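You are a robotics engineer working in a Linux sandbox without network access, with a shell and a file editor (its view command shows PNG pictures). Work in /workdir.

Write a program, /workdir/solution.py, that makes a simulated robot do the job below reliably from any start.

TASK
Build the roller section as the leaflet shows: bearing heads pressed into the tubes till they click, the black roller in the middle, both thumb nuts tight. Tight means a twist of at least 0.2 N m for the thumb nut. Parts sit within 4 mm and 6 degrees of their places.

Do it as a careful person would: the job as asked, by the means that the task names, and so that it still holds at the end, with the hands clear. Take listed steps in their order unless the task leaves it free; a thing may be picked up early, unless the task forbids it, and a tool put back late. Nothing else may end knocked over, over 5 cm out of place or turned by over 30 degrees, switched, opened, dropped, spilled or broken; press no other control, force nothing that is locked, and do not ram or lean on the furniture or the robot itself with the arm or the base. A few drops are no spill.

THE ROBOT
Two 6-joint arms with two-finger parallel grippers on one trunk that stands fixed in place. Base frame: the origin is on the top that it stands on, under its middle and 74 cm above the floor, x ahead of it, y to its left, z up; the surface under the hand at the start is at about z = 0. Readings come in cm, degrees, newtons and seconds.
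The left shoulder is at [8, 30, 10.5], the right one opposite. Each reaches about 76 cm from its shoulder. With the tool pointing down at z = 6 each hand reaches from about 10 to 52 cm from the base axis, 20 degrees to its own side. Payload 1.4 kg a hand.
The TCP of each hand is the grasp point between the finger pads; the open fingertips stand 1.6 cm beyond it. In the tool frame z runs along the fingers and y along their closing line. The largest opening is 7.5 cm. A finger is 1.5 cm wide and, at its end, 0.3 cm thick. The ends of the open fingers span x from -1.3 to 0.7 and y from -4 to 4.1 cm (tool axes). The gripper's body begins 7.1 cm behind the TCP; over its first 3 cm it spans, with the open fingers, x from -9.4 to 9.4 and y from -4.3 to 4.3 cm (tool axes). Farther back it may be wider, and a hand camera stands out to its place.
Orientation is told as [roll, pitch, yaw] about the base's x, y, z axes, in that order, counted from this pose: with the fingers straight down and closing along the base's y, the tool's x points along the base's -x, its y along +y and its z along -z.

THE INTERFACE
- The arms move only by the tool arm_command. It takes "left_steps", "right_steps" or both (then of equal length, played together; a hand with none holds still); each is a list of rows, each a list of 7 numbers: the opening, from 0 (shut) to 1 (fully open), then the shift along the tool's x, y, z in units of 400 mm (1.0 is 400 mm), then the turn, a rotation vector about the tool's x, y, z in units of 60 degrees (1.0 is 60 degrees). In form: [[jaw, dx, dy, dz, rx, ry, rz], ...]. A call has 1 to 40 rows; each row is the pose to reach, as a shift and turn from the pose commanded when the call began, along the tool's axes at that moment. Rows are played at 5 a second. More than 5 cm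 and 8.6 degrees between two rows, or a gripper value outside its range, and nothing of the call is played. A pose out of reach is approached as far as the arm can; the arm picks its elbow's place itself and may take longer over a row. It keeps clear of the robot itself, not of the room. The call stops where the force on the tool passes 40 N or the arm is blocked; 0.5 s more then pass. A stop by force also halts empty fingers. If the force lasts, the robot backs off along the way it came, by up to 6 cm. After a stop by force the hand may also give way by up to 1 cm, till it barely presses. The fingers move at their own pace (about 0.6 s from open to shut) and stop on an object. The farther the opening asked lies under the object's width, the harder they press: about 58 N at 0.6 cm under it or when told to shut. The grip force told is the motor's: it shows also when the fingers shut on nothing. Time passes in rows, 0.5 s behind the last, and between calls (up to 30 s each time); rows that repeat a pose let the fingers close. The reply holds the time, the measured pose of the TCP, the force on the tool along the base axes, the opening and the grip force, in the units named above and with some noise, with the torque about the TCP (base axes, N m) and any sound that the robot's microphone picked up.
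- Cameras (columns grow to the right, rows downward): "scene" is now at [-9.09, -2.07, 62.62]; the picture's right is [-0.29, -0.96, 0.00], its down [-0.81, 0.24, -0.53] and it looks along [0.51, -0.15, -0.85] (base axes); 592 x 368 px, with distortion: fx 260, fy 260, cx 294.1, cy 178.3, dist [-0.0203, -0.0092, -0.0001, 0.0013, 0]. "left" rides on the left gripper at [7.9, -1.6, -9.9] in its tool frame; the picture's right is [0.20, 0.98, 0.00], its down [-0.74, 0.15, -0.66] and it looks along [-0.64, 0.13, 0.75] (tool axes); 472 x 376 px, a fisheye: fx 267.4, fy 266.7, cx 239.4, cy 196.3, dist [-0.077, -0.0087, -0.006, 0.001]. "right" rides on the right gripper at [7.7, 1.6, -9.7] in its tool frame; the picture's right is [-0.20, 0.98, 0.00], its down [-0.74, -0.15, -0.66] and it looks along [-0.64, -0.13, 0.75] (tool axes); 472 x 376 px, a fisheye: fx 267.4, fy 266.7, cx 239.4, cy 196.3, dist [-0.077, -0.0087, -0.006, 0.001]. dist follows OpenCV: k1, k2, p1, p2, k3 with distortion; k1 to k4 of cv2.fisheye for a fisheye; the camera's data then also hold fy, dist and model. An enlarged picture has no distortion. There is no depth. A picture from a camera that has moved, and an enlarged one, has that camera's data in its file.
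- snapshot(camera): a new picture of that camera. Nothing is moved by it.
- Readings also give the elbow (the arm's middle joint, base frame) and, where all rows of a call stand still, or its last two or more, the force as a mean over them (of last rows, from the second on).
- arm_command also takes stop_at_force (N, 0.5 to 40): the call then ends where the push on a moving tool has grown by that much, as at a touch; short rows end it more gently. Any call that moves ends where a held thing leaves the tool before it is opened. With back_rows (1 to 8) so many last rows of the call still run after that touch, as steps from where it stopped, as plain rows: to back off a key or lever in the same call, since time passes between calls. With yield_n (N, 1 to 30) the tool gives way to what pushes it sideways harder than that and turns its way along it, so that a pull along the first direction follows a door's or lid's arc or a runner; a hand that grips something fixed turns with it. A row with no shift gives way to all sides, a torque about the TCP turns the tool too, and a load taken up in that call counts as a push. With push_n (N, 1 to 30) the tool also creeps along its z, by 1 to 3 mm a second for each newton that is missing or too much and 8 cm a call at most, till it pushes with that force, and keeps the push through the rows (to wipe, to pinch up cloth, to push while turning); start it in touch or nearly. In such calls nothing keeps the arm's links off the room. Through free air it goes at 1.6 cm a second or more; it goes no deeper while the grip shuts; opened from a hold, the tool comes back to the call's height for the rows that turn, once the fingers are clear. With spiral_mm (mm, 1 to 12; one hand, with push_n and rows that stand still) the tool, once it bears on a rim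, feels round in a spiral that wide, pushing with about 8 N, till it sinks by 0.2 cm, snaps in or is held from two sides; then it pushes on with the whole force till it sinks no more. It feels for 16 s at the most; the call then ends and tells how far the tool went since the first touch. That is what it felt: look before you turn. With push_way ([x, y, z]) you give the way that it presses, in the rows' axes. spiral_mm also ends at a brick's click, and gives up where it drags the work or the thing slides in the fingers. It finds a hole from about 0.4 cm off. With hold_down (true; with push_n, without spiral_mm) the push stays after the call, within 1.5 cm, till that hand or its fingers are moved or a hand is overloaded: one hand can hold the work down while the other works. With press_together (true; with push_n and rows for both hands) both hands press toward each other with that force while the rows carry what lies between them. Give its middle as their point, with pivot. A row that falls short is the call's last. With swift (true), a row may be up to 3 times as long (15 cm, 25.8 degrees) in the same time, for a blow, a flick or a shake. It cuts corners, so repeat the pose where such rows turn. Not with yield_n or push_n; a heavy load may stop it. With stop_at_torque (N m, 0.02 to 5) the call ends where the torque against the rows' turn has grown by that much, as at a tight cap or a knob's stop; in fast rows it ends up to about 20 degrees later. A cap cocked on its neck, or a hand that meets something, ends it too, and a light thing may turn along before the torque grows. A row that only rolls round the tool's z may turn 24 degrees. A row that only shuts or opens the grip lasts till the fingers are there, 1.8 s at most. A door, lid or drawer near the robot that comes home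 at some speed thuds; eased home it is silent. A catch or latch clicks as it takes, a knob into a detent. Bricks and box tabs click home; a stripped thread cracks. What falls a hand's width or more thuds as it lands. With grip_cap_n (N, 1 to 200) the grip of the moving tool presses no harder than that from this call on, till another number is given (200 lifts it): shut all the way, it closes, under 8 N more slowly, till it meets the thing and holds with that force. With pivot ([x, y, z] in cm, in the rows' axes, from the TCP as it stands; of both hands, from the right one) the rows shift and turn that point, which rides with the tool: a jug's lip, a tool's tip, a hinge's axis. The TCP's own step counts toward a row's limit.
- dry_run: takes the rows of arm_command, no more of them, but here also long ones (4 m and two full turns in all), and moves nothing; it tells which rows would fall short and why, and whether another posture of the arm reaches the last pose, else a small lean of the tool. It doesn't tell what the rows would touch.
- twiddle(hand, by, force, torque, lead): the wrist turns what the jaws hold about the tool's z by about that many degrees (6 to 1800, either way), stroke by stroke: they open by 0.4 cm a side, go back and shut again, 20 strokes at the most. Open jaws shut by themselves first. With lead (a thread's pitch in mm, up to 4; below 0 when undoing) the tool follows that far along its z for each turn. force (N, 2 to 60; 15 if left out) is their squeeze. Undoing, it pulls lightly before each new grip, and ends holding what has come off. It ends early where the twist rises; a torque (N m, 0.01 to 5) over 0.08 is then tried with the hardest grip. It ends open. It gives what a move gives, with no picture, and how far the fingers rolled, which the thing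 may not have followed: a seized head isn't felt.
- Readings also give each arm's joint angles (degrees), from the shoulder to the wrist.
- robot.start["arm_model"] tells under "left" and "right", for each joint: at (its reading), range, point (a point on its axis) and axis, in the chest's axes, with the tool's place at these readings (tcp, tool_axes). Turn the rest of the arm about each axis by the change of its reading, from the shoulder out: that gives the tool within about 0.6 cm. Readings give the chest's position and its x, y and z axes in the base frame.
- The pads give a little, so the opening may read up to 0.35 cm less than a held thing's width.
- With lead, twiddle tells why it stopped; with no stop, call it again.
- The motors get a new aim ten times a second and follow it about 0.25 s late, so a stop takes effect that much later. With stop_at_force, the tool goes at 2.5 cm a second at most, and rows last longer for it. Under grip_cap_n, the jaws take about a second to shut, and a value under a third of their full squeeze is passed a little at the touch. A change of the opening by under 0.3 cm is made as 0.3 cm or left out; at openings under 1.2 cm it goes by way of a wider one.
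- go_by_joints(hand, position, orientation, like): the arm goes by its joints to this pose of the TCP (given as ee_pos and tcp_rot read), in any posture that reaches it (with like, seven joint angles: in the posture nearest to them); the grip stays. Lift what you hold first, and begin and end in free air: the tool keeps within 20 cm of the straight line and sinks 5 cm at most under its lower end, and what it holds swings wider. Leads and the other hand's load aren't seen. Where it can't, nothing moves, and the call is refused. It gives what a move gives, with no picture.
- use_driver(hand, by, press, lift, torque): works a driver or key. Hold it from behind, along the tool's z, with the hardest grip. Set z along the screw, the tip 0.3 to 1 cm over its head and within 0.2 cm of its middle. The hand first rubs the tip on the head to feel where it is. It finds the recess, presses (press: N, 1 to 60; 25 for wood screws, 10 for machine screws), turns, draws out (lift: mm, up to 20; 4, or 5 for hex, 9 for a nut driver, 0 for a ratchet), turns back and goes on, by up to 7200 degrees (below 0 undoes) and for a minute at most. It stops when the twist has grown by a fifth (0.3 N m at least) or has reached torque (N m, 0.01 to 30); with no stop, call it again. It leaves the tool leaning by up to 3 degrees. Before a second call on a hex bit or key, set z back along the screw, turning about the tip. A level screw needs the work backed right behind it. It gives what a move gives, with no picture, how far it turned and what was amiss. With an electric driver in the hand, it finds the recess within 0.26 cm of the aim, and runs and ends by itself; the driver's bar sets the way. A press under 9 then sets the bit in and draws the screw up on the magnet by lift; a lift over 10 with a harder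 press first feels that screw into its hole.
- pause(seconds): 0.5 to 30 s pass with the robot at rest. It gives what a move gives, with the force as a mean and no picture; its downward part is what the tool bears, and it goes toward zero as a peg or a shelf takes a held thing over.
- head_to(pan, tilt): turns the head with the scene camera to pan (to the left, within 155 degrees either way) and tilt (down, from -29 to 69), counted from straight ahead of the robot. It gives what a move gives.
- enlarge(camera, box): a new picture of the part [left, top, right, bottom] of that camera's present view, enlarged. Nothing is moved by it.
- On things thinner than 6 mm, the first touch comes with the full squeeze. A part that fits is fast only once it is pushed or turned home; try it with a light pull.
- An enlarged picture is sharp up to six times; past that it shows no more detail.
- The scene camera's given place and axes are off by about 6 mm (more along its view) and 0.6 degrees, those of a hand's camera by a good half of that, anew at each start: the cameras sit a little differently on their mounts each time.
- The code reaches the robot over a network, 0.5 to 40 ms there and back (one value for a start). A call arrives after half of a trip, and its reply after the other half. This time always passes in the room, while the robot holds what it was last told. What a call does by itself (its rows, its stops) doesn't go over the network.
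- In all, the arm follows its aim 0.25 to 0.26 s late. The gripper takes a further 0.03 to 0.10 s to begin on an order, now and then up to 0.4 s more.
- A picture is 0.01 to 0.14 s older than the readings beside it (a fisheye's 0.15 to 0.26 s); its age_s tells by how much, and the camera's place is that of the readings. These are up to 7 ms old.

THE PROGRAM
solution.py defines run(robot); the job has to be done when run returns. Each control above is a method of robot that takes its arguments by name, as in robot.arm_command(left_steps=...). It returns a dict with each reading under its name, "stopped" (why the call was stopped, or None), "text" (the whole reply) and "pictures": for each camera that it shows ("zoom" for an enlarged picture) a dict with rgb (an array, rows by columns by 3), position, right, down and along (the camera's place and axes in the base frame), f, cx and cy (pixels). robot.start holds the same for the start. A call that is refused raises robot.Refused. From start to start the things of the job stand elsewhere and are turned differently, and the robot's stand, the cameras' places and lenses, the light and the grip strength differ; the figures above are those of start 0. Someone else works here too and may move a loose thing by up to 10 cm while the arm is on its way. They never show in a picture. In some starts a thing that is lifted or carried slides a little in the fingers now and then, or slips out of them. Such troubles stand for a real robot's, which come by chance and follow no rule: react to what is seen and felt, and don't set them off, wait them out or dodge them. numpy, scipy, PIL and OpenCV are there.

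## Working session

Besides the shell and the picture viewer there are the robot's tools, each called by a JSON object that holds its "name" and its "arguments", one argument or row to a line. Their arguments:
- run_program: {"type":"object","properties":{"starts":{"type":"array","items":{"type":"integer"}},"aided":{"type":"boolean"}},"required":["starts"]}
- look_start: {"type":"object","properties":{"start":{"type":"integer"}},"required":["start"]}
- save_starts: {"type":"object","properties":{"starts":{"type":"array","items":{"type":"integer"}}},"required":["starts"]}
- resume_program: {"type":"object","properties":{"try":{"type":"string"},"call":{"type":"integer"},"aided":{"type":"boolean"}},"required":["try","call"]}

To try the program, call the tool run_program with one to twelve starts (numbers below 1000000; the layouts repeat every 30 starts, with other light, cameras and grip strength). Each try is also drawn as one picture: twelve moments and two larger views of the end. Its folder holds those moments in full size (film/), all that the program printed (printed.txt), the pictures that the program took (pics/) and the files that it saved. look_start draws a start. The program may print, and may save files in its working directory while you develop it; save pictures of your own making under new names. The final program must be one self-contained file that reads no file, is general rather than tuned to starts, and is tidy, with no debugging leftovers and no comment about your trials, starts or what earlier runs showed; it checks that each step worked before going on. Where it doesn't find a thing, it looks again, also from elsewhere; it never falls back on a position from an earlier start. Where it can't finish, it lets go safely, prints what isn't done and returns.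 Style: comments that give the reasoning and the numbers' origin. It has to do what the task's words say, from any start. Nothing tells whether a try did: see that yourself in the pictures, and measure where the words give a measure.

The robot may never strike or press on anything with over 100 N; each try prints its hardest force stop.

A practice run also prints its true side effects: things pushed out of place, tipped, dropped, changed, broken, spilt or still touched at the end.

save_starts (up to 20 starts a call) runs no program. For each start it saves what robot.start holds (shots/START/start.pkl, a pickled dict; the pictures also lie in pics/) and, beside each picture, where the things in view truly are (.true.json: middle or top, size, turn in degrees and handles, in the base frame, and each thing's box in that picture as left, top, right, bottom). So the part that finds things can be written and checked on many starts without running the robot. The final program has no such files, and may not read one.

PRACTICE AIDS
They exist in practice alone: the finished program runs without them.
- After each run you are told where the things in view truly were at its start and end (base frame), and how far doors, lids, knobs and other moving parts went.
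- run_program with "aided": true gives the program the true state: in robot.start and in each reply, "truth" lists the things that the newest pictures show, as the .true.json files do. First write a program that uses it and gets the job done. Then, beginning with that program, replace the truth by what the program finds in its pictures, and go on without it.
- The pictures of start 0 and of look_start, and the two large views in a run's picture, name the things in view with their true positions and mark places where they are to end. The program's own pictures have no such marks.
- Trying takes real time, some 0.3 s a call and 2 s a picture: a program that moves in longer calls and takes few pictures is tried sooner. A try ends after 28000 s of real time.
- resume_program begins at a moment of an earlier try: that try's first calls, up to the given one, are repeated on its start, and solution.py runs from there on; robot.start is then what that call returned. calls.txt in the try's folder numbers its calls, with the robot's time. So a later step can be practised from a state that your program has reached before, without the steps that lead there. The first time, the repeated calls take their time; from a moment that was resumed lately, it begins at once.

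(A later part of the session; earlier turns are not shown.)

```bash
cd /workdir && cat src/p0_head.py src/p1_geo.py src/p2_shapes.py
```

```text
"""Build the roller section with two arms.

Lengths are in cm, angles in radians, forces in N. A pose is a 4 x 4 matrix in the base frame.
"""
import copy

import cv2
import numpy as np
from scipy.optimize import least_squares
from scipy.sparse.csgraph import dijkstra
from scipy.spatial.distance import cdist
from scipy.spatial.transform import Rotation

DEG = np.pi / 180
X, Y, Z = np.eye(3)
RANDOM = np.random.default_rng(0)


class Setback(Exception):
    """A step did not go as planned; it is tried anew from what is seen then."""


# ---------------------------------------------------------------- poses

def pose(place=(0, 0, 0), turn=(0, 0, 0)):
    """Poses from places and rotation vectors; both may be arrays of them."""
    place, turn = np.broadcast_arrays(np.asarray(place, float), np.asarray(turn, float))
    out = np.zeros(place.shape[:-1] + (4, 4))
    out[..., :3, :3] = Rotation.from_rotvec(turn.reshape(-1, 3).copy()).as_matrix().reshape(turn.shape + (3,))
    out[..., :3, 3] = place
    out[..., 3, 3] = 1
    return out


def spin(axis, angles):
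    return pose(turn=np.multiply.outer(angles, axis))


def inverse(T):
    return np.linalg.inv(T)


def carry(T, points):
    """Points (n x 3) given in the frame T, in the outer frame; T may be an array of poses."""
    return points @ np.swapaxes(T[..., :3, :3], -1, -2) + T[..., None, :3, 3]


def rotvec(R):
    return Rotation.from_matrix(R.reshape(-1, 3, 3)).as_rotvec().reshape(R.shape[:-2] + (3,))


def nudged(T, step):
    """T shifted by step[:3] and turned about its own origin by step[3:], in the outer axes."""
    out = pose(turn=step[..., 3:]) @ T
    out[..., :3, 3] = T[..., :3, 3] + step[..., :3]
    return out


def gap(T, base):
    """The step that nudges base to T."""
    turn = rotvec(T[..., :3, :3] @ np.swapaxes(base[..., :3, :3], -1, -2))
    return np.concatenate([T[..., :3, 3] - base[..., :3, 3], turn], -1)


def shifted(T, by):
    return pose(by) @ T


def norm(v):
    return np.sqrt(np.einsum('...i,...i', v, v))


def unit(v):
    return v / (norm(v)[..., None] + 1e-12)


def angle(a, b):
    return np.arccos(np.clip(np.sum(unit(a) * unit(b), -1), -1, 1))


def pointed(T, direction):
    """T turned the shortest way so that its z axis lies along direction."""
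    axis = np.cross(T[:3, 2], direction) + 1e-9 * T[:3, 0]
    return nudged(T, np.r_[0, 0, 0, unit(axis) * angle(T[:3, 2], direction)])


def spread(shift, degrees, axes=None):
    """Covariance of a pose from its standard deviations, along the axes of the pose `axes` if given."""
    cov = np.diag(np.r_[np.broadcast_to(shift, 3), np.broadcast_to(degrees, 3) * DEG] ** 2)
    both = np.kron(np.eye(2), np.eye(3) if axes is None else axes[:3, :3])
    return both @ cov @ both.T


def slopes(function, at, step=1e-4):
    """Jacobian by differences; the derivatives run along the last axis."""
    base = function(at)
    return np.stack([(function(at + step * e) - base) / step for e in np.eye(len(at))], -1)


# ---------------------------------------------------------------- shapes

def box(xs, ys, zs, tint=None):
    low, high = np.array([xs, ys, zs], float).T
    return (low + high) / 2, (high - low) / 2, False, tint


def rod(radius, zs, tint=None, at=(0, 0)):
    return np.r_[at, np.mean(zs)], np.array([radius, radius, (zs[1] - zs[0]) / 2]), True, tint


def circle(count):
    turns = (np.arange(count) + .5) * 2 * np.pi / count
    return np.c_[np.cos(turns), np.sin(turns), np.zeros(count)]


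def between(a, b, pitch):
    """Points about `pitch` apart on a line, leaving out its ends."""
    a, b = np.asarray(a, float), np.asarray(b, float)
    count = max(1, int(round(norm(b - a) / pitch)))
    return a + np.outer((np.arange(count) + .5) / count, b - a)


def box_lines(centre, half):
    return [(centre + half * (a * p + b * q - r), centre + half * (a * p + b * q + r))
            for p, q, r in ((X, Y, Z), (Y, Z, X), (Z, X, Y)) for a in (-1, 1) for b in (-1, 1)]


class Shape:
    """Boxes and upright rods, with the edges that show in a picture: lines, rings and the rods' outlines.

    A ring is (radius, z) about the shape's z axis. Edges are sampled `pitch` apart.
    """

    def __init__(self, solids, rings=(), lines=(), pitch=.5):
        self.solids, self.rings, self.lines, self.pitch = list(solids), list(rings), list(lines), pitch
        self.centres, self.halves, self.round = (np.array([s[i] for s in solids]) for i in range(3))
        points, ways = [np.zeros((0, 3))], [np.zeros((0, 3))]
        for radius, z in rings:
            out = circle(int(2 * np.pi * radius / pitch) + 4)
            points.append(radius * out + z * Z)
            ways.append(np.cross(Z, out))
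        for a, b in lines:
            points.append(between(a, b, pitch))
            ways.append(np.tile(unit(np.subtract(b, a)), (len(points[-1]), 1)))
        self.points, self.ways = np.vstack(points), np.vstack(ways)
        patches = [self._surface(*solid[:3]) for solid in solids]
        self.skin = np.vstack(patches)
        self.tints = np.repeat([solid[3] for solid in solids], [len(p) for p in patches])
        self.low, self.high = (self.centres - self.halves).min(0), (self.centres + self.halves).max(0)
        self.middle, self.size = (self.low + self.high) / 2, norm(self.high - self.low)

    def _surface(self, centre, half, is_round):
        pitch = 2 * self.pitch
        if is_round:
            out = half[0] * circle(int(2 * np.pi * half[0] / pitch) + 3)
            rims = [out + z for z in between(-half * Z, half * Z, pitch)]
            return centre + np.vstack(rims + [.85 * out + side * half * Z for side in (-1, 1)])
        faces = [side * half * r + a + between(-half * q, half * q, pitch)
                 for p, q, r in ((X, Y, Z), (Y, Z, X), (Z, X, Y)) for side in (-1, 1)
                 for a in between(-half * p, half * p, pitch)]
        return centre + np.vstack(faces)

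    def distance(self, points):
        """Signed distance of points, given in the shape's frame."""
        best = np.inf
        for centre, half, is_round, _ in self.solids:
            d = np.abs(points - centre)
            if is_round:
                d = np.stack([np.hypot(d[..., 0], d[..., 1]), d[..., 2]], -1) - half[1:]
            else:
                d = d - half
            best = np.minimum(best, norm(np.maximum(d, 0)) + np.minimum(d.max(-1), 0))
        return best

    def hides(self, eye, points, shrink=.02):
        """Whether the shape stands between the eye and each point."""
        start, half = eye - self.centres, np.maximum(self.halves - shrink, .01)
        way = (points - eye)[:, None] + 1e-9
        ends = (np.stack([-half, half])[:, None] - start) / way
        enter, leave = ends.min(0).max(-1), ends.max(0).min(-1)
        a, b = (way[..., :2] ** 2).sum(-1), (way[..., :2] * start[:, :2]).sum(-1)
        root = np.sqrt(np.maximum(b * b - a * ((start[:, :2] ** 2).sum(-1) - half[:, 0] ** 2), 0))
        enter = np.where(self.round, np.maximum(enter, (-b - root) / a), enter)
        leave = np.where(self.round, np.minimum(leave, (-b + root) / a), leave)
        return (np.maximum(enter, 0) < np.minimum(leave, 1)).any(1)

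    def outline(self, eye):
        """Points and directions of the edges that the shape itself does not hide from the eye."""
        points, ways = [self.points], [self.ways]
        for centre, half in zip(self.centres[self.round], self.halves[self.round]):
            toward = (eye - centre) * (X + Y)
            if norm(toward) > 1.5 * half[0]:
                near = half[0] / norm(toward)
                for side in (-1, 1):
                    foot = centre + half[0] * (near * unit(toward)
                                               + side * np.sqrt(1 - near ** 2) * np.cross(Z, unit(toward)))
                    points.append(between(foot - half * Z, foot + half * Z, self.pitch))
                    ways.append(np.tile(Z, (len(points[-1]), 1)))
        points, ways = np.vstack(points), np.vstack(ways)
        keep = ~self.hides(eye, points) & (np.abs(np.sum(ways * unit(points - eye), 1)) < .95)
        return points[keep], ways[keep]


# The kit's measures, taken from enlarged pictures of its parts.
# Frame: x runs along its walls; it is the same when turned by half a turn.
WALL_TOP, WALL_IN, WALL_OUT, FRAME_END, FEET, PLATE = 4.9, 7.4, 9.0, 11.25, .18, .7
NOTCH_PITCH, NOTCH_HALF, NOTCH_FLOOR, NOTCH_BEVEL = 7.5, .55, 3.5, .3
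STUD, STUD_TOP, PIN_TOP = np.array([3.75, -8.2, 0]), 8.6, 6.35


def frame_shape():
    profile = [(-FRAME_END, FEET), (-FRAME_END, WALL_TOP)]
    for middle in NOTCH_PITCH * np.arange(-1, 2):
        flank = [(NOTCH_HALF + NOTCH_BEVEL, WALL_TOP), (NOTCH_HALF, WALL_TOP - NOTCH_BEVEL), (NOTCH_HALF, NOTCH_FLOOR)]
        profile += [(middle - x, z) for x, z in flank] + [(middle + x, z) for x, z in flank[::-1]]
    profile += [(FRAME_END, WALL_TOP), (FRAME_END, FEET)]
    length = (-FRAME_END, FRAME_END)
    solids, lines = [box(length, (-WALL_OUT, WALL_OUT), (FEET, PLATE), 'plain')], []
    for side in (-1, 1):
        across = sorted((side * WALL_IN, side * WALL_OUT))
        solids.append(box(length, across, (FEET, NOTCH_FLOOR), 'plain'))
        for middle in NOTCH_PITCH * np.arange(-1.5, 2):
            ends = middle + np.array([-1, 1]) * (NOTCH_PITCH / 2 - NOTCH_HALF)
            solids.append(box(np.clip(ends, *length), across, (NOTCH_FLOOR, WALL_TOP - NOTCH_BEVEL)))
            ends -= np.array([-1, 1]) * NOTCH_BEVEL
            solids.append(box(np.clip(ends, *length), across, (WALL_TOP - NOTCH_BEVEL, WALL_TOP), 'plain'))
        solids.append(rod(.28, (WALL_TOP, STUD_TOP), at=side * STUD[:2]))
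        solids.append(rod(.3, (WALL_TOP, PIN_TOP - .2), at=side * STUD[:2] * (-1, 1)))
        for y in across:
            lines += [((a[0], y, a[1]), (b[0], y, b[1])) for a, b in zip(profile, profile[1:])]
        lines += [((x, across[0], z), (x, across[1], z)) for x, z in profile[1:-1]]
        lines += [((-FRAME_END, side * y, z), (FRAME_END, side * y, z)) for y, z in ((WALL_OUT, FEET), (WALL_IN, PLATE))]
        lines += [((side * FRAME_END, -y, z), (side * FRAME_END, y, z)) for y, z in ((WALL_OUT, FEET), (WALL_IN, PLATE))]
    return Shape(solids, lines=lines, pitch=.8)


FRAME = frame_shape()
# Head: z runs from the plug to the axle, from the face of the flange that meets the tube.
PLUG, FLANGE, HUB_TOP, AXLE_TOP, AXLE_RADIUS = 1.4, .35, .8, 2.45, .5
HEAD_RODS = [(2.5, (0, FLANGE), 'blue'), (1.2, (FLANGE, HUB_TOP - .1), None), (AXLE_RADIUS, (HUB_TOP - .1, AXLE_TOP - .1), None)]
HEAD_RINGS = [(2.5, 0), (2.5, FLANGE), (1.65, FLANGE + .06), (1.2, HUB_TOP - .1), (.4, AXLE_TOP)]
HEAD = Shape([rod(*part) for part in HEAD_RODS] + [rod(2.24, (.2 - PLUG, 0), 'blue'), rod(2., (-PLUG, .2 - PLUG))],
             rings=HEAD_RINGS + [(2.02, -PLUG)], pitch=.35)
TUBE_RADIUS, TUBE_END = 2.5, 6.5


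def roller_shape(tint, heads):
    """A tube with no head, with one at its +z end, or with two."""
    solids, rings = [rod(TUBE_RADIUS, (-TUBE_END, TUBE_END), tint)], []
    for end in (1, -1)[:heads]:
        solids += [rod(radius, np.sort(end * (TUBE_END + np.array(zs))), tint) for radius, zs, tint in HEAD_RODS]
        rings += [(radius, end * (TUBE_END + z)) for radius, z in HEAD_RINGS]
    for end in (1, -1)[heads:]:
        rings += [(TUBE_RADIUS, end * TUBE_END), (2.28, end * TUBE_END)]
    return Shape(solids, rings, pitch=.45)


STEEL, BLACK = ([roller_shape(tint, heads) for heads in range(3)] for tint in ('pale', 'dark'))
# Guide: z runs along it, x along its two holes.
GUIDE_HALF = np.array([1.2, .9, 11.25])
GUIDE = Shape([box(*np.outer(GUIDE_HALF, (-1, 1)), 'yellow')], lines=box_lines(np.zeros(3), GUIDE_HALF) + [
    (centre + .35 * a[[2, 0, 1]], centre + .35 * b[[2, 0, 1]])
    for centre in (x * X + z * Z for x in (-1.2, 1.2) for z in (-3.75, 3.75))
    for a, b in zip(circle(10), np.roll(circle(10), 1, 0))])
# Nut: z runs from its collar to its knurled head, from the collar's face.
NUT_RADIUS, NUT_COLLAR, NUT_TOP = 1.31, .7, 1.8
NUT = Shape([rod(NUT_RADIUS, (NUT_COLLAR, NUT_TOP), 'dark'), rod(.69, (0, NUT_COLLAR), 'dark')],
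            rings=[(NUT_RADIUS, NUT_COLLAR), (NUT_RADIUS, NUT_TOP), (.69, 0), (.34, 0), (.34, NUT_TOP)], pitch=.25)
BOARD_TOP = 1.2
BOARD = Shape([box((-13, 13), (-13.5, 13.5), (0, BOARD_TOP), 'plain')],
              lines=box_lines(BOARD_TOP / 2 * Z, np.array([13, 13.5, BOARD_TOP / 2])), pitch=1.5)
BLOCK = Shape([rod(2.5, (0, 2.4), 'plain')], rings=[(2.5, 0), (2.5, 2.4), (1.3, 2.4)])
```

```bash
cd /workdir && cat src/p3_vision.py src/p4_kin.py
```

```text
# ---------------------------------------------------------------- pictures

def camera_pose(picture):
    T = pose(picture['position'])
    T[:3, :3] = Rotation.from_matrix(np.array([picture[k] for k in ('right', 'down', 'along')]).T).as_matrix()
    return T


class Lens:
    """Maps points in a camera's frame to pixels."""

    def __init__(self, picture):
        self.focal = np.array([picture['f'], picture.get('fy', picture['f'])])
        self.centre = np.array([picture['cx'], picture['cy']])
        self.dist = picture.get('dist')
        self.fisheye = picture.get('model') == 'fisheye'
        self.size = np.array(picture['rgb'].shape[1::-1])

    def pixels(self, points):
        flat = points[..., :2] / np.maximum(points[..., 2:], .1)
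        radius = norm(flat)[..., None] + 1e-9
        if self.fisheye:
            off = np.arctan(radius)
            flat = flat * off * np.polyval([*self.dist[::-1], 1], off * off) / radius
        elif self.dist is not None:
            flat = flat * np.polyval([self.dist[1], self.dist[0], 1], np.minimum(radius, 2) ** 2)
        return flat * self.focal + self.centre

    def covers(self, pixels, rim=4):
        inside = ((pixels > rim) & (pixels < self.size - 1 - rim)).all(-1)
        # The fisheye's picture ends in a circle of about 255 px.
        return inside & (norm(pixels - self.centre) < 245) if self.fisheye else inside


class View:
    """A picture with the true pose of its camera, prepared for matching edges and colours."""
    BINS = 8

    def __init__(self, picture, T, balls=np.zeros((0, 4))):
        self.lens, self.T, self.balls, self.rgb = Lens(picture), T, balls, picture['rgb']
        red, green, blue = cv2.split(cv2.GaussianBlur(self.rgb.astype(np.float32), (0, 0), 1.2) + 8)
        grey = (red + green + blue) / 3
        # Ratios, so that neither the light's strength nor a shadow matters much.
        self.colours = {'blue': (blue > 1.45 * red) & (blue > 1.12 * green),
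                        'yellow': (red > 1.6 * blue) & (green > 1.4 * blue) & (green > .62 * red),
                        'dark': (grey < .7 * np.median(grey)) & (np.abs(red - blue) < .3 * grey)}
        self.colours['top'] = green > 1.07 * np.maximum(red, blue)
        self.colours['plain'] = ~(self.colours['top'] | self.colours['blue'] | (red > 1.6 * blue))
        self.colours['pale'] = self.colours['plain'] & ~self.colours['dark']
        # Colour counts extra: grey metal and the green top can be equally bright.
        planes = cv2.GaussianBlur(self.rgb.astype(np.float32), (0, 0), .8)
        planes += .6 * (planes - planes.mean(2, keepdims=True))
        self.dx, self.dy = (cv2.Sobel(planes, cv2.CV_32F, i, 1 - i) / 8 for i in (1, 0))
        xx, yy, xy = (np.einsum('ijk,ijk->ij', a, b) for a, b in ((self.dx,) * 2, (self.dy,) * 2, (self.dx, self.dy)))
        strength = np.sqrt((xx + yy + np.hypot(xx - yy, 2 * xy)) / 2)
        self.faint = 2.2 * max(np.percentile(strength, 35), .6)
        facing = np.arctan2(2 * xy, xx - yy) / 2
        edges = cv2.Canny(*((20 * strength * f(facing)).astype(np.int16) for f in (np.cos, np.sin)),
                          20 * self.faint, 32 * self.faint, L2gradient=True) > 0
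        bins = facing * self.BINS / np.pi
        self.to_edge = np.stack([cv2.distanceTransform(
            np.uint8(~edges | (np.abs((bins - k + self.BINS / 2) % self.BINS - self.BINS / 2) > .9)), cv2.DIST_L2, 3)
            for k in range(self.BINS)])

    def project(self, T, points):
        return self.lens.pixels(carry(inverse(self.T) @ T, points))

    def scale(self, T):
        """Pixels per cm at T."""
        return self.lens.focal[0] / norm(T[:3, 3] - self.T[:3, 3])

    def shows(self, T, points, others, near=False):
        """Which points are in the picture and hidden neither by the arms nor by other things."""
        eye, world = self.T[:3, 3], carry(T, points)
        keep = self.lens.covers(self.project(T, points))
        reach, centres = norm(world - eye), self.balls[:, :3] - eye
        along = unit(world - eye) @ centres.T
        keep &= ~((norm(centres) ** 2 - along ** 2 < (1.4 * self.balls[:, 3]) ** 2)
                  & (along > 2 * self.balls[:, 3]) & (along < reach[:, None])).any(1)
        for other in others:
            local = carry(inverse(other.T), np.vstack([eye, world]))
            keep &= ~other.shape.hides(local[0], local[1:], shrink=-.1 if near else .1)
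        return keep

    def edges(self, shape, T, others=(), hidden=False):
        """The edge points of a shape at T that should show, and their normals in the picture."""
        points, ways = shape.outline((inverse(T) @ self.T)[:3, 3])
        keep = slice(None) if hidden else self.shows(T, points, others)
        along = unit(self.project(T, points[keep] + .01 * ways[keep]) - self.project(T, points[keep]))
        return points[keep], along[:, ::-1] * (1, -1)

    def patches(self, shape, T, others=(), hidden=False):
        """The points on the coloured faces of a shape at T that should show, and their colours."""
        eye = (inverse(T) @ self.T)[:3, 3]
        pick = np.flatnonzero(shape.tints.astype(bool))
        pick = pick[::1 + len(pick) // 200]
        pick = pick[~shape.hides(eye, shape.skin[pick] + .05 * unit(eye - shape.skin[pick]), shrink=0)]
        if not hidden:
            pick = pick[self.shows(T, shape.skin[pick], others)]
        return shape.skin[pick], shape.tints[pick]

    def sample(self, maps, pixels, *first):
        u, v = (np.clip(np.rint(pixels[..., i]).astype(int), 0, self.lens.size[i] - 1) for i in (0, 1))
        return maps[(*first, v, u)]

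    def bins(self, normals):
        return np.rint(np.arctan2(normals[:, 1], normals[:, 0]) * self.BINS / np.pi).astype(int) % self.BINS

    def colour_share(self, T, points, tints):
        pixels = self.project(T, points)
        return sum(self.sample(self.colours[tint], pixels[..., tints == tint, :]).sum(-1)
                   for tint in set(tints)) / max(len(tints), 1)

    def offsets(self, pixels, normals, reach):
        """How far along its normal each point lies from the nearest edge of its direction; 99 with none in reach."""
        steps = np.arange(-np.ceil(reach) - 1, np.ceil(reach) + 2)
        where = (pixels[:, None] + steps[:, None] * normals[:, None]).astype(np.float32)
        dx, dy = (cv2.remap(d, where, None, cv2.INTER_CUBIC) for d in (self.dx, self.dy))
        nx, ny = normals.T[:, :, None, None]
        across, along = norm(dx * nx + dy * ny), norm(dy * nx - dx * ny)
        before, here, after = across[:, :-2], across[:, 1:-1], across[:, 2:]
        peak = (here >= before) & (here > after) & (here > self.faint) & (along[:, 1:-1] < .6 * here)
        peak &= here > .25 * across.max(1, keepdims=True)
        found = np.where(peak, steps[1:-1] + .5 * (after - before) / np.maximum(2 * here - before - after, 1e-6), 99)
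        return found[np.arange(len(found)), np.abs(found).argmin(1)]


class Sight:
    """A shape's pose as fitted to a picture, with its covariance and the share of edges and colours that agree."""

    def __init__(self, T, cov, edges=0., colour=0., count=0):
        self.T, self.cov, self.edges, self.colour, self.count = T, cov, edges, colour, count
        self.score = edges + .5 * min(colour, .8)


def sensitivity(view, T, points, normals):
    """Pixels that each edge point moves along its normal for a step of the pose."""
    moved = view.project(nudged(T, np.vstack([np.zeros(6), 1e-4 * np.eye(6)])), points)
    return np.einsum('kni,ni->nk', moved[1:] - moved[0], normals) / 1e-4


def anneal(view, shape, guess, cov, others):
    """Search the poses that cov allows for the one whose edges and colours match best, from coarse to fine."""
    root = np.linalg.cholesky(cov)
    blur = max(view.scale(guess) * shape.size / 40, 1.5)
    crowd, best = None, guess
    while True:
        points, normals = view.edges(shape, best, others)
        if len(points) < 8:
            return best
        pick = RANDOM.permutation(len(points))[:90]
        points, normals = points[pick], normals[pick]
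        patch, tints = (a[::3] for a in view.patches(shape, best, others))
        # Steps are drawn so that each moves the edges by about the present blur.
        effect = sensitivity(view, best, points, normals) @ root / blur
        stiffness = np.eye(6) + effect.T @ effect / len(points)
        if crowd is None:
            crowd = RANDOM.normal(size=(int(np.clip(60 * np.sqrt(np.linalg.det(stiffness)), 200, 12000)), 6))
            crowd[0] = 0
        else:
            steps = RANDOM.normal(size=(400, 6)) @ np.linalg.cholesky(np.linalg.inv(stiffness)).T
            crowd = np.vstack([crowd, crowd[RANDOM.integers(len(crowd), size=400)] + .6 * steps])
        poses = nudged(guess, crowd @ root.T)
        near = view.sample(view.to_edge, view.project(poses, points), view.bins(normals))
        merit = (1 / (1 + (near / blur) ** 2)).mean(1) + .4 * view.colour_share(poses, patch, tints)
        order = np.argsort(.002 * norm(crowd) ** 2 - merit)
        crowd, best = crowd[order[:25]], poses[order[0]]
        if blur < 1.2:
            return best
        blur *= .78


def fit(view, shape, guess, cov, others=(), search=True):
    """The most likely pose of a shape in a view, given a guess with its covariance."""
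    T = anneal(view, shape, guess, cov, others) if search else guess
    prior = np.linalg.inv(cov)
    # Edges are found to about 0.4 px, and the shapes are true to about 0.015 cm.
    noise = np.hypot(.4, .015 * view.scale(T))
    for width in noise * np.array([4, 3, 2.5, 2, 2, 2]):
        points, normals = view.edges(shape, T, others)
        if len(points) < 8:
            return Sight(guess, cov)
        miss = view.offsets(view.project(T, points), normals, 2 * width)
        effect = sensitivity(view, T, points, normals)
        # Neighbouring points err together, so all of them count as 30 at the most.
        weight = np.maximum(1 - (miss / (2 * width)) ** 2, 0) ** 2 * min(1, 30 / len(points)) / noise ** 2
        known = prior + effect.T @ (weight[:, None] * effect)
        T = nudged(T, np.linalg.solve(known, effect.T @ (weight * miss) - prior @ gap(T, guess)))
    return Sight(T, np.linalg.inv(known), np.mean(1 / (1 + (miss / (2 * noise)) ** 4)),
                 view.colour_share(T, *view.patches(shape, T, others)), len(points))


TOP_COLOUR = np.array([98, 124, 100])


def stitched(tiles, focal=1000):
    """One picture from enlarged tiles that share a camera pose."""
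    lenses = [Lens(tile) for tile in tiles]
    corners = np.array([(np.array([(0, 0), lens.size - 1]) - lens.centre) / lens.focal for lens in lenses]) * focal
    centre = -np.floor(corners.min((0, 1)))
    size = np.ceil(corners.max((0, 1)) + centre).astype(int)
    rgb, filled = np.zeros((size[1], size[0], 3), np.float32), np.zeros(size[::-1], bool)
    for tile, lens in zip(tiles, lenses):
        grow = focal / lens.focal
        warp = np.c_[np.diag(grow), centre - grow * lens.centre], tuple(size), None
        layer = cv2.warpAffine(np.float32(tile['rgb']), *warp, cv2.INTER_CUBIC, cv2.BORDER_REPLICATE)
        inside = cv2.warpAffine(np.ones(lens.size[::-1], np.uint8), *warp, cv2.INTER_NEAREST) > 0
        if (inside & filled).any():     # each tile has its own exposure
            layer *= np.median((rgb[inside & filled] + 1) / (layer[inside & filled] + 1))
        rgb[~filled] = layer[~filled]
        filled |= inside
    rgb *= TOP_COLOUR / np.median(rgb, (0, 1))      # the top fills most of it: this undoes the light's cast
    return {'rgb': np.uint8(np.clip(rgb, 0, 255)), 'f': focal, 'cx': centre[0], 'cy': centre[1]}


# ---------------------------------------------------------------- an arm's geometry

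JOINTS = [0, 1, 3, 4, 5, 6]     # the third of the seven readings is no joint
STRETCHED = np.array([0, 0, 90, 0, 90, 0]) * DEG    # readings with the upper arm upright and all else level
AXES = np.array([Z, Y, Y, Y, Z, X])
LEVEL_TOOL = spin(Y, 90 * DEG)
OPEN = 7.5


def finger_balls():
    """Balls (x, y, z, radius) that fill one finger, y counted from its pad; a wedge that widens toward -x."""
    balls = []
    for z in (1.3, .8, .3, -.3, -1., -1.7, -2.6, -3.6, -4.7, -5.8, -6.8):
        radius = np.interp(z, (-6.8, -1.6, 1.4), (1.35, .33, .16))
        back = np.interp(z, (-6.8, -3.8, -1.6, 0, 1.4), (-9.4, -4.6, -2.3, -1.2, -.65))
        count = int(np.ceil((.7 - back) / max(2 * radius, .55)))
        balls += [(x, radius, z, radius) for x in np.linspace(back + radius, .7 - radius, count)]
    return np.array(balls)


FINGER = finger_balls()
PALM = np.array([(x, y, -8.4, 1.4) for x in np.linspace(-8.2, -.4, 4) for y in np.linspace(-3.1, 3.1, 4)]
                + [(-4.4, 0, -12, 3.3), (-4.4, 0, -15.5, 3.6), (-8, 0, -11.5, 2.)])


class Chain:
    """Closed-form kinematics of an arm: a waist, three parallel hinges, a side swing and a roll."""

    def __init__(self, start, hand):
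        model = start['arm_model'][hand]
        points = np.vstack([np.array(model['point'])[JOINTS], model['tcp']]) + start['chest position']
        axes = unit(np.array(model['axis'])[JOINTS])
        for i, change in enumerate(STRETCHED - np.array(model['at'])[JOINTS] * DEG):
            turn = spin(axes[i], change)
            points[i + 1:] = carry(turn, points[i + 1:] - points[i]) + points[i]
            axes[i + 1:] = carry(turn, axes[i + 1:])
        # The arms mirror each other, so some joints count the other way.
        self.signs = np.sign(np.sum(axes * AXES, 1))
        self.limits = np.sort((np.array(model['range'])[JOINTS] * DEG - STRETCHED[:, None]) * self.signs[:, None])
        self.foot = pose(points[0] * (X + Y))
        wrist = np.array([points[4, 0], points[0, 1], points[3, 2]])
        self.links = np.diff([self.foot[:3, 3], *points[1:4], wrist, points[6]], axis=0) * (X + Z)
        tool = self.tool_reading(start, hand)
        self.mount = inverse(tool) @ camera_pose(start['pictures'][hand])
        eye = self.mount[:3, 3]
        self.stalk = np.array([(*(eye - 1.2 * self.mount[:3, 2]), 1.7)]
                              + [(*p, .9) for p in between(eye - 2 * Z, (-2, 0, -13), 2.)])

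    @staticmethod
    def tool_reading(reply, hand):
        T = pose(reply[hand + '_ee_pos'])
        T[:3, :3] = Rotation.from_euler('xyz', reply[hand + '_tcp_rot'], degrees=True).as_matrix() * (-1, 1, -1)
        return T

    def frames(self, q):
        """The frames behind the six joints, and the tool's."""
        T, out = self.foot, []
        for i, (link, axis) in enumerate(zip([0 * Z, *self.links[:4], 0 * Z], AXES)):
            T = T @ pose(link, np.multiply.outer(q[..., i], axis))
            out.append(T)
        return out + [T @ pose(self.links[4]) @ LEVEL_TOOL]

    def forward(self, q):
        return self.frames(q)[-1]

    def backward(self, T):
        """Joint angles for tool poses, elbow up; NaN out of reach. Limits are not looked at."""
        T = inverse(self.foot) @ T
        R = T[..., :3, :3] @ LEVEL_TOOL[:3, :3].T
        wrist = T[..., :3, 3] - R @ self.links[4]
        waist = np.arctan2(wrist[..., 1], wrist[..., 0])
        M = spin(Z, -waist)[..., :3, :3] @ R
        pitch = np.arctan2(-M[..., 2, 0], M[..., 0, 0])
        # In the arm's plane, as complex numbers x - iz, a turn about y is a multiplication.
        shoulder, upper, fore, last = self.links[:4] @ (1, 0, -1j)
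        goal = norm(wrist[..., :2]) - 1j * wrist[..., 2] - last * np.exp(1j * pitch) - shoulder
        cosine = (abs(goal) ** 2 - abs(upper) ** 2 - abs(fore) ** 2) / (2 * abs(upper * fore))
        elbow = np.where(abs(cosine) < .995, np.arccos(np.clip(cosine, -1, 1)), np.nan) - np.angle(fore / upper)
        lean = np.angle(goal * np.conj(upper + fore * np.exp(1j * elbow)))
        return np.stack([waist, lean, elbow, pitch - lean - elbow, np.arcsin(np.clip(M[..., 1, 0], -1, 1)),
                         np.arctan2(-M[..., 1, 2], M[..., 1, 1])], -1)

    def slack(self, q):
        """The angle left to the nearest joint limit; negative beyond one."""
        return np.nan_to_num(np.minimum(q - self.limits[:, 0], self.limits[:, 1] - q).min(-1), nan=-9)

    def torques(self, q, point, force, twist=0 * Z):
        """Joint torques (N m) that make the hand exert a twist (N m), and a force at a point of the tool frame."""
        frames = self.frames(q)
        at = carry(frames[6], np.array([point], float))[..., 0, :]
        return np.stack([np.sum(T[..., :3, :3] @ axis * (np.cross((at - T[..., :3, 3]) / 100, force) + twist), -1)
                         for T, axis in zip(frames, AXES)], -1)

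    def hand_balls(self, width):
        finger = FINGER + (0, width / 2, 0, 0)
        return np.vstack([finger, finger * (1, -1, 1, 1), PALM, self.stalk])

    def balls(self, q, width):
        """Balls (x, y, z, radius) that fill the fingers, the palm and the links, in that order."""
        frames = self.frames(q)
        parts = [(frames[6], self.hand_balls(width)),
                 (frames[3], np.array([(0, 0, 0, 4.3), (4, 0, 1, 4), (7.4, 0, 4, 3.8), (7.4, 0, 7, 3.8)])),
                 (frames[2], np.array([(0, 0, 0, 5)] + [(x, 0, 5.5, 4.2) for x in range(3, 23, 4)])),
                 (frames[1], np.array([(0, 0, z, 4.8) for z in range(20, -4, -4)]))]
        return np.concatenate([np.concatenate([carry(T, b[:, :3]), np.broadcast_to(b[:, 3:], q.shape[:-1] + (len(b), 1))], -1)
                               for T, b in parts], -2)
```

```bash
cd /workdir && cat src/p5_find.py src/p6_arm.py
```

```text
# ---------------------------------------------------------------- finding things in the survey

class Thing:
    def __init__(self, shape, T, name=''):
        self.shape, self.T, self.name = shape, T, name

    def distance(self, points):
        return self.shape.distance(carry(inverse(self.T), points))

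    def bounds(self):
        middle, half = self.middle(), np.abs(self.T[:3, :3]) @ (self.shape.high - self.shape.low) / 2
        return middle - half, middle + half

    def skin(self):
        return carry(self.T, self.shape.skin)

    def sunk(self, other):
        """Whether it lies deeper in another thing than an error of sight explains."""
        return other.distance(self.skin()).min() < -.7

    def middle(self):
        return carry(self.T, self.shape.middle[None])[0]


GRID_STEP = .25
GRID = np.stack(np.meshgrid(np.arange(-10, 70, GRID_STEP), np.arange(-85, 70, GRID_STEP), indexing='ij'), -1)
TOP_AREA = np.array([(2, -68), (57, 52)])      # the part of the top that is searched


def attitudes(tilts, step, turn=360, rolls=(0,)):
    """Orientations in which a thing may lie: its z axis tilted and turned about the vertical, in degrees."""
    return [spin(Z, yaw * DEG) @ spin(Y, tilt * DEG) @ spin(Z, roll * DEG) for tilt in tilts for roll in rolls
            for yaw in (np.arange(0, turn, step) if tilt % 180 else [0])]


def resting(shape, attitude, place, floor):
    """The pose with the shape's middle over a place and its lowest point on a floor."""
    points = carry(attitude, np.vstack([shape.points, shape.skin]))
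    middle = carry(attitude, shape.middle[None])[0]
    return shifted(attitude, np.r_[place[:2] - middle[:2], floor - points[:, 2].min()])


def match_map(view, shape, ways, floor, known):
    """For each orientation and each place of the grid, how well the shape's edges and colours match there.

    The picture is first laid onto the level plane through the shape's middle. In that plane the shape looks
    the same all over a block of 14 cm, so one template serves a whole block.
    """
    eye, level = view.T[:3, 3], floor + Thing(shape, resting(shape, ways[0], 0 * Z, 0)).middle()[2]
    pixels = view.project(pose(level * Z), np.dstack([GRID, 0 * GRID[..., 0]]))
    blur = view.scale(pose((35, 0, 0))) * (.13 + .008 * shape.size)
    maps = np.float32(1 / (1 + (view.sample(view.to_edge, pixels, slice(None)) / blur) ** 2))
    colour = view.sample(view.colours[next(filter(None, shape.tints))], pixels) & view.lens.covers(pixels)
    spots = np.argwhere(colour)
    colour[tuple(spots.T)] = view.shows(pose(level * Z), np.c_[GRID[colour], np.zeros(len(spots))], known, near=True)
    side = int(14 / GRID_STEP)
    windows = np.lib.stride_tricks.sliding_window_view(np.concatenate([maps, colour[None]], dtype=np.float32), (side, side), (1, 2))
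    scores = np.zeros((len(ways),) + colour.shape, np.float16)
    first, last = ((TOP_AREA - GRID[0, 0]) / GRID_STEP).astype(int)
    for i in range(first[0], last[0], side):
        for j in range(first[1], last[1], side):
            if colour[i - 4:i + side + 4, j - 4:j + side + 4].sum() < 30:
                continue
            place = GRID[i + side // 2, j + side // 2]
            for k, way in enumerate(ways):
                T = resting(shape, way, place, floor)
                points, normals = view.edges(shape, T, hidden=True)
                patch = view.patches(shape, T, hidden=True)[0]
                for points, layers, weight in ((points, view.bins(normals), 1), (patch, [view.BINS] * len(patch), .5)):
                    pick = np.linspace(0, len(points) - 1, min(len(points), int(64 * weight))).astype(int)
                    rays = carry(T, points[pick]) - eye
                    cells = ((eye + rays * (level - eye[2]) / rays[:, 2:])[:, :2] - place) / GRID_STEP + (i, j)
                    cells = np.clip(np.rint(cells).astype(int), 0, np.array(windows.shape[1:3]) - 1)
                    found = windows[np.array(layers, int)[pick], cells[:, 0], cells[:, 1]]
                    scores[k, i:i + side, j:j + side] += weight * found.sum(0) / max(len(pick), 1)
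    return scores


def find(view, shape, ways, count, known, cov, floor=BOARD_TOP / 2):
    """Up to `count` things of a shape in the view, best first, leaving out what is known already."""
    scores = match_map(view, shape, ways, floor, known)
    best = np.float32(scores.max(0))
    peaks = np.argwhere((best >= cv2.dilate(best, np.ones((7, 7)))) & (best > .5))
    things = []
    for i, j in peaks[np.argsort(-best[tuple(peaks.T)])][:2 * count + 5]:
        near, tried = scores[:, i - 2:i + 3, j - 2:j + 3].max((1, 2)), []
        for k in np.argsort(-near):
            if len(tried) < 4 and near[k] > near.max() - .2 and all(norm(gap(ways[k], way)) > 10 * DEG for way in tried):
                tried.append(ways[k])
                sight = fit(view, shape, resting(shape, ways[k], GRID[i, j], floor), cov, known)
                thing = Thing(shape, sight.T)
                shown = sight.count / len(view.edges(shape, sight.T, hidden=True)[0])
                thing.score, thing.cov = sight.score * shown ** .2, sight.cov
                if not any(thing.sunk(other) for other in known if other.shape is not BOARD):
                    things.append(thing)
    found = []
    for thing in sorted(things, key=lambda thing: -thing.score):
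        # What fills the same part of the picture as a better match is the same thing.
        if view.shows(np.eye(4), 2 * thing.skin() - view.T[:3, 3], found).mean() > .5:
            found.append(thing)
    return found[:count]


def level(view, flats):
    """Correct the camera's pose, given to 0.6 cm and 0.6 degrees, so that some flat things stand on the top."""
    def residuals(step):
        out = [step / np.repeat([.6, .6 * DEG], 3)]
        for thing in flats:
            T = nudged(view.T, step) @ inverse(view.T) @ thing.T
            root = np.linalg.cholesky((thing.cov + spread(.05, .2))[2:5, 2:5])
            out.append(np.linalg.solve(root, [T[2, 3], -T[1, 2], T[0, 2]]))
        return np.concatenate(out)

    camera = nudged(view.T, least_squares(residuals, np.zeros(6), loss='soft_l1').x)
    for thing in flats:
        T = camera @ inverse(view.T) @ thing.T
        place = camera[:3, 3] + (T[:3, 3] - camera[:3, 3]) * camera[2, 3] / (camera[2, 3] - T[2, 3])
        thing.T = pose(place, np.arctan2(T[1, 0], T[0, 0]) * Z)
    view.T = camera


def set_down(thing, eye, supports):
    """A picture tells a distance poorly: move the thing along the line of sight, up to 1.5 cm, till it rests."""
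    ray = unit(thing.middle() - eye)
    points = carry(thing.T, np.vstack([thing.shape.points, thing.shape.skin]))
    shifts = np.arange(-1.5, 1.5, .05)
    moved = points + np.multiply.outer(shifts, ray)[:, None]
    free = np.min([moved[..., 2]] + [support.distance(moved) for support in supports], (0, 2)) > 0
    touches = shifts[:-1][free[:-1] & ~free[1:]]
    if len(touches):
        thing.T = shifted(thing.T, min(touches, key=abs) * ray)


# ---------------------------------------------------------------- driving an arm

# Each joint acts as a spring toward its aim; the force readings give the stiffness (N m per radian).
STIFFNESS = np.array([80, 80, 80, 10, 10, 10])
# How far a joint comes to rest behind its aim, unloaded and per N m that it bears, and how much that scatters.
FRICTION, LOAD_FRICTION = np.array([[.35, .1, .45, .45, .55, .6], [0, .27, .12, .5, .7, 0]]) * DEG
SCATTER = .13 * DEG
# How far a link trails its motor, and how far it sags per N m.
PLAY, SAG = np.array([[.17, .03, .01, .04, .06, .06], [0, .08, 0, .45, .55, 0]]) * DEG
HAND_WEIGHT, HAND_MIDDLE = 10, (-4.4, 0, -10)
# What is unknown about an arm, as standard deviations: the joints' zeros, the foot's place and tilt, and the
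# camera's place and turn on its mount.
ARM_DOUBT = np.r_[np.array([.7, .7, .6, 3.5, 2, 3.5]) * DEG, 1.4, .6, .5, np.array([.3, 1.1, .01]) * DEG,
                  .35, .35, .7, np.full(3, .3 * DEG)]
JOINT_SETS = (np.arange(64)[:, None] >> np.arange(6)) % 2


class Cloud:
    """Balls as an obstacle."""

    def __init__(self, balls):
        self.balls = balls

    def bounds(self):
        return (self.balls[:, :3] - self.balls[:, 3:]).min(0), (self.balls[:, :3] + self.balls[:, 3:]).max(0)

    def distance(self, points):
        return (cdist(points, self.balls[:, :3]) - self.balls[:, 3]).min(1)


class Arm:
    """One arm, driven by its true joint angles: its errors, friction and load are allowed for here."""

    def __init__(self, cell, hand):
        self.cell, self.hand = cell, hand
        self.side = 1 if hand == 'left' else -1
        self.read = Chain(cell.reply, hand)
        self.lens = Lens(cell.reply['pictures'][hand])
        self.set_errors(0 * ARM_DOUBT)
        self.motors = self.aim = self.read.backward(Chain.tool_reading(cell.reply, hand))
        self.aim_sure = False
        self.way = np.zeros(6)          # the side of its play on which each motor stands, -1 to 1
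        self.trim = np.zeros(6)         # the part of the load that is not accounted for, as an angle
        self.opening = OPEN
        self.held, self.grip = None, np.eye(4)

    def set_errors(self, errors):
        self.errors, self.true = errors, copy.copy(self.read)
        self.true.foot = nudged(self.read.foot, errors[6:12])
        self.true.mount = self.read.mount @ pose(errors[12:15], errors[15:])
        self.true.limits = self.read.limits + errors[:6, None]

    def sense(self):
        motors = self.read.backward(Chain.tool_reading(self.cell.reply, self.hand))
        self.motors, self.way = motors, np.clip(self.way + (motors - self.motors) / PLAY, -1, 1)
        if self.held:
            self.held.T = self.tool() @ self.grip

    def load(self, q):
        """Joint torques that bear what the hand holds."""
        if self.held is None:
            return 0 * q
        return self.true.torques(q, carry(self.grip, self.held.shape.middle[None])[0], self.held.weight * Z)

    def burden(self, q):
        """Joint torques that bear the hand with its load; the robot itself allows for the hand alone."""
        return self.true.torques(q, HAND_MIDDLE, HAND_WEIGHT * Z) + self.load(q)

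    def bend(self, q, way):
        """True joint angles less read ones."""
        return self.errors[:6] - way * PLAY - SAG * self.burden(q)

    def q(self):
        return self.motors + self.bend(self.motors + self.errors[:6], self.way)

    def tool(self):
        return self.true.forward(self.q())

    def camera(self):
        return self.tool() @ self.true.mount

    def width(self):
        return self.cell.reply[self.hand + '_grip_width']

    def balls(self):
        return self.true.balls(self.q(), self.width())

    def friction(self, q):
        return FRICTION + LOAD_FRICTION * np.abs(self.burden(q))

    def aims(self, path, torques=0):
        """The aims under which the arm follows a finely sampled path, and the joints' ways along it."""
        ways = [self.way]
        for step in np.diff(path, axis=0):
            ways.append(np.clip(ways[-1] + step / (.06 * DEG), -1, 1))
        ways = np.array(ways)
        pull = ways * self.friction(path) + self.trim + (self.load(path) + torques) / STIFFNESS
        return path - self.bend(path, ways) + pull, ways

    def within_limits(self, aims):
        return np.clip(aims, *(self.read.limits + (.3 * DEG, -.3 * DEG)).T)

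    def command(self, aims, **options):
        """Play one row for each aim; returns why the arm stopped early, if it did."""
        aims = self.within_limits(aims)
        for part in np.split(aims, range(40, len(aims), 40)):
            steps = inverse(self.read.forward(self.aim)) @ self.read.forward(part)
            rows = np.c_[np.full(len(part), self.opening / OPEN), steps[:, :3, 3] / 40, rotvec(steps[:, :3, :3]) / (60 * DEG)]
            reply = self.cell.call('arm_command', **{self.hand + '_steps': rows.tolist()}, **options)
            self.aim = part[-1]
            stop = reply['stopped'] or ('fell short' if 'as far as the arm can' in reply['text'] else None)
            if stop or options:
                self.recover_aim()
            if stop:
                return stop
        return None

    def recover_aim(self):
        """After a call that went its own way: the force read is the joints' pull toward their aims."""
        reply = self.cell.call('pause', seconds=.6)
        force = reply.get(self.hand + '_mean force', reply[self.hand + '_contact_force'])
        pull = self.read.torques(self.motors, 0 * Z, np.array(force), np.array(reply[self.hand + '_moment']))
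        self.aim, self.aim_sure = self.motors - pull / STIFFNESS, False

    def renew_aim(self):
        """Make the aim exactly known again, by the one call that takes an absolute pose. Only in free air."""
        aim = self.within_limits(self.aim)
        T = self.read.forward(aim)
        like = np.insert((aim * self.read.signs + STRETCHED) / DEG, 2, 0)
        turn = Rotation.from_matrix(T[:3, :3] * (-1, 1, -1)).as_euler('xyz', degrees=True)
        try:
            self.cell.call('go_by_joints', hand=self.hand, position=T[:3, 3].tolist(), orientation=turn.tolist(),
                           like=like.tolist())
            self.aim, self.aim_sure = aim, True
        except self.cell.robot.Refused:
            pass        # the estimate serves till the next chance

    def drive(self, aims, pace=1., rest=0):
        """Go through aims, easing in and out; pace 1 is 4.5 cm or 8 degrees a row."""
        aims = refined(np.vstack([self.aim, aims]))
        steps = gap(*(self.read.forward(part) for part in (aims[1:], aims[:-1])))
        effort = np.r_[0, np.cumsum(np.maximum(norm(steps[:, :3]) / 4.5, norm(steps[:, 3:]) / (8 * DEG)) + 1e-9)]
        count = int(np.ceil(effort[-1] / pace + 1.3))
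        speeds = np.minimum(np.minimum(np.arange(1, count + 1) * .5, np.arange(count, 0, -1) * .37), 1)
        marks = np.r_[np.cumsum(speeds) / speeds.sum(), np.ones(rest)] * effort[-1]
        stop = self.command(np.stack([np.interp(marks, effort, column) for column in aims.T], 1))
        if stop:
            raise Setback(f'the {self.hand} arm stopped: {stop}')

    def follow(self, path, pace=1., torques=0, rest=1):
        """Go through true joint angles."""
        aims, ways = self.aims(refined(path), torques)
        self.drive(aims, pace, rest)
        self.way = np.where(np.abs(path - path[-1]).max(0) > 2 * DEG, ways[-1], self.way)
        self.sense()

    def line(self, goal, start=None):
        """True joint angles along the straight line to a tool pose."""
        start = self.tool() if start is None else start
        step = gap(goal, start)
        count = int(max(norm(step[:3]) / .5, norm(step[3:]) / (2 * DEG))) + 2
        return self.true.backward(nudged(start, np.outer(np.linspace(0, 1, count), step)))

    def slide(self, goal, pace=.3):
        path = self.line(goal)
        if self.true.slack(path).min() < -DEG:
            raise Setback(f'the {self.hand} arm does not reach')
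        self.follow(path, pace)

    def settle(self, goal, points=np.zeros((1, 3)), within=.07, tries=6, upright=.4):
        """Bring some points of the tool frame to where the goal has them; returns the miss in cm.

        Each joint that moves adds its scatter, so as few as serve are moved. The others' aims are put in the
        middle of their friction, where they stay still. Height counts by the factor `upright`.
        """
        def miss(q):
            T = self.true.forward(q)
            apart = (carry(goal, points) - carry(T, points)) * (1, 1, upright) / np.sqrt(len(points))
            return np.r_[apart.ravel(), 3.5 * gap(goal, T)[3:]]

        urge = np.zeros(6)
        for attempt in range(tries + 1):
            q, before = self.q(), self.motors
            error = miss(q)
            note('   settle', norm(error), gap(goal, self.tool())[:3])
            if norm(error) < within or attempt == tries or not norm(error) < 4:
                return norm(error)
            effects = -slopes(miss, q) * JOINT_SETS[1:, None]
            steps = np.linalg.solve(np.swapaxes(effects, 1, 2) @ effects + np.eye(6), (error @ effects)[..., None])
            left = ((error - (effects @ steps)[..., 0]) ** 2).sum(1) + .6 * SCATTER ** 2 * (effects ** 2).sum((1, 2))
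            step = steps[left.argmin(), :, 0]
            way = np.sign(step)
            urge = np.where(urge * way > 0, urge, 0)
            step += np.abs(way) * (way - self.way) * PLAY
            pull = way * self.friction(q) + self.load(q) / STIFFNESS
            aim = before + step + pull + self.trim + urge - way * SCATTER
            stop = self.command(np.array([aim, aim]))
            if stop:
                raise Setback(f'the {self.hand} arm stopped: {stop}')
            moved = way * (self.motors - before) > .08 * DEG
            self.trim += moved * .4 * (aim - self.motors - pull - self.trim)
            urge = np.where(moved, urge / 2, urge + way * .17 * DEG)

    def jaws(self, opening):
        self.opening = float(np.clip(opening, 0, OPEN))
        self.command(np.array([self.aim] * 2))

    def room(self, q, obstacles, width=None, held=None, grip=None, far=3.):
        """For each posture, the least distance from the arm and what it carries to the obstacles and the top."""
        balls = self.true.balls(q, self.width() if width is None else width)[:, :-3]    # the shoulder stays put
        foot = self.true.foot[:3, 3]
        hand = balls[:, :len(self.true.hand_balls(0))]
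        balls[:, 2 * len(FINGER):, 3] += .4         # all but the fingers is known less well
        if held is not None:
            skin = carry(self.true.forward(q) @ grip, held.skin[::1 + len(held.skin) // 150])
            load = np.dstack([skin, np.full(skin.shape[:2], .1)])
            balls, hand = np.hstack([balls, load]), np.hstack([hand, load])
        room = np.minimum((balls[..., 2] - balls[..., 3]).min(1), far)
        # The hand against its own foot and upper arm.
        own = carry(self.true.frames(q)[1], np.outer((-6, 0, 6, 12, 18), Z))
        own[:, 0] = foot + 3 * Z
        room = np.minimum(room, (norm(hand[:, ::3, None, :3] - own[:, None]) - hand[:, ::3, None, 3] - 5.5).min((1, 2)))
        for obstacle in obstacles:
            low, high = obstacle.bounds()
            reach = balls[..., 3:] + far
            rows, columns = np.nonzero(((balls[..., :3] > low - reach) & (balls[..., :3] < high + reach)).all(-1))
            if len(rows):
                np.minimum.at(room, rows, obstacle.distance(balls[rows, columns, :3]) - balls[rows, columns, 3])
        return room

    def route(self, goal, margin=2.):
        """A path to a posture that keeps a margin, or near its ends as much as they leave.

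        Random postures are joined into a road map; only the legs of the shortest way are tested.
        """
        obstacles = self.cell.obstacles(self)
        load = (self.held.shape, self.grip) if self.held else (None, None)

        def room(q):
            return self.room(q, obstacles, None, *load, far=margin + .1)

        nodes = ends = np.array([self.q(), goal])
        tools, allowed = self.true.forward(ends), room(ends) - .25

        def clear(q):
            away = norm(self.true.forward(q)[:, None, :3, 3] - tools[:, :3, 3])
            return room(q) > np.minimum((allowed + .15 * np.maximum(away - 1, 0)).min(1), margin)

        def passable(a, b):
            fine = refined(nodes[[a, b]], 1.5 * DEG)
            return all(clear(part).all() for part in (fine[3::6], fine) if len(part))

        tested = {}
        for scatter in (.1, .2, .3, .45, .6, .8, 1.1):
            # Detours lift the hand more often than not: the shoulder and elbow turn back.
            noise = RANDOM.normal(size=(40, 6)) * (.4, .4, .4, .7, .6, .6) + (0, -.4, -.3, 0, 0, 0)
            vias = ends[0] + RANDOM.beta(.3, .3, (40, 1)) * (ends[1] - ends[0]) + scatter * noise
            vias = np.clip(vias, *(self.true.limits + (5 * DEG, -5 * DEG)).T)
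            nodes = np.vstack([nodes, vias[clear(vias)]])
            costs = cdist(nodes, nodes) + .05
            for leg, free in tested.items():
                costs[leg] = costs[leg[::-1]] = costs[leg] if free else np.inf
            for _ in range(40):
                before, stops = dijkstra(costs, indices=1, return_predecessors=True)[1], [0]
                while before[stops[-1]] >= 0:
                    stops.append(before[stops[-1]])
                if stops[-1] != 1:
                    break
                for leg in zip(stops, stops[1:]):
                    if leg not in tested:
                        tested[leg] = passable(*leg)
                    if not tested[leg]:
                        costs[leg] = costs[leg[::-1]] = np.inf
                        break
                else:
                    return nodes[stops]
        raise Setback(f'no free way for the {self.hand} arm')

    def travel(self, goal, margin=2.):
        if not self.aim_sure:
            self.renew_aim()
        self.trim = 0 * self.trim
        self.follow(self.route(goal, margin), .7 if self.held else 1.)

    def park(self):
        """Swing out sideways, clear of the scene camera's view of the top."""
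        goal = np.array([105 * self.side, 15, -5, 62, 0, 0]) * DEG
        if norm(self.q() - goal) > 10 * DEG:
            self.travel(goal, 3.)


def refined(path, step=.5 * DEG):
    """A path through joint angles with further points, so that no joint moves more than a step between two."""
    legs = [np.linspace(a, b, int(np.abs(b - a).max() / step) + 2)[1:] for a, b in zip(path, path[1:])]
    return np.vstack([path[:1], *legs])
```

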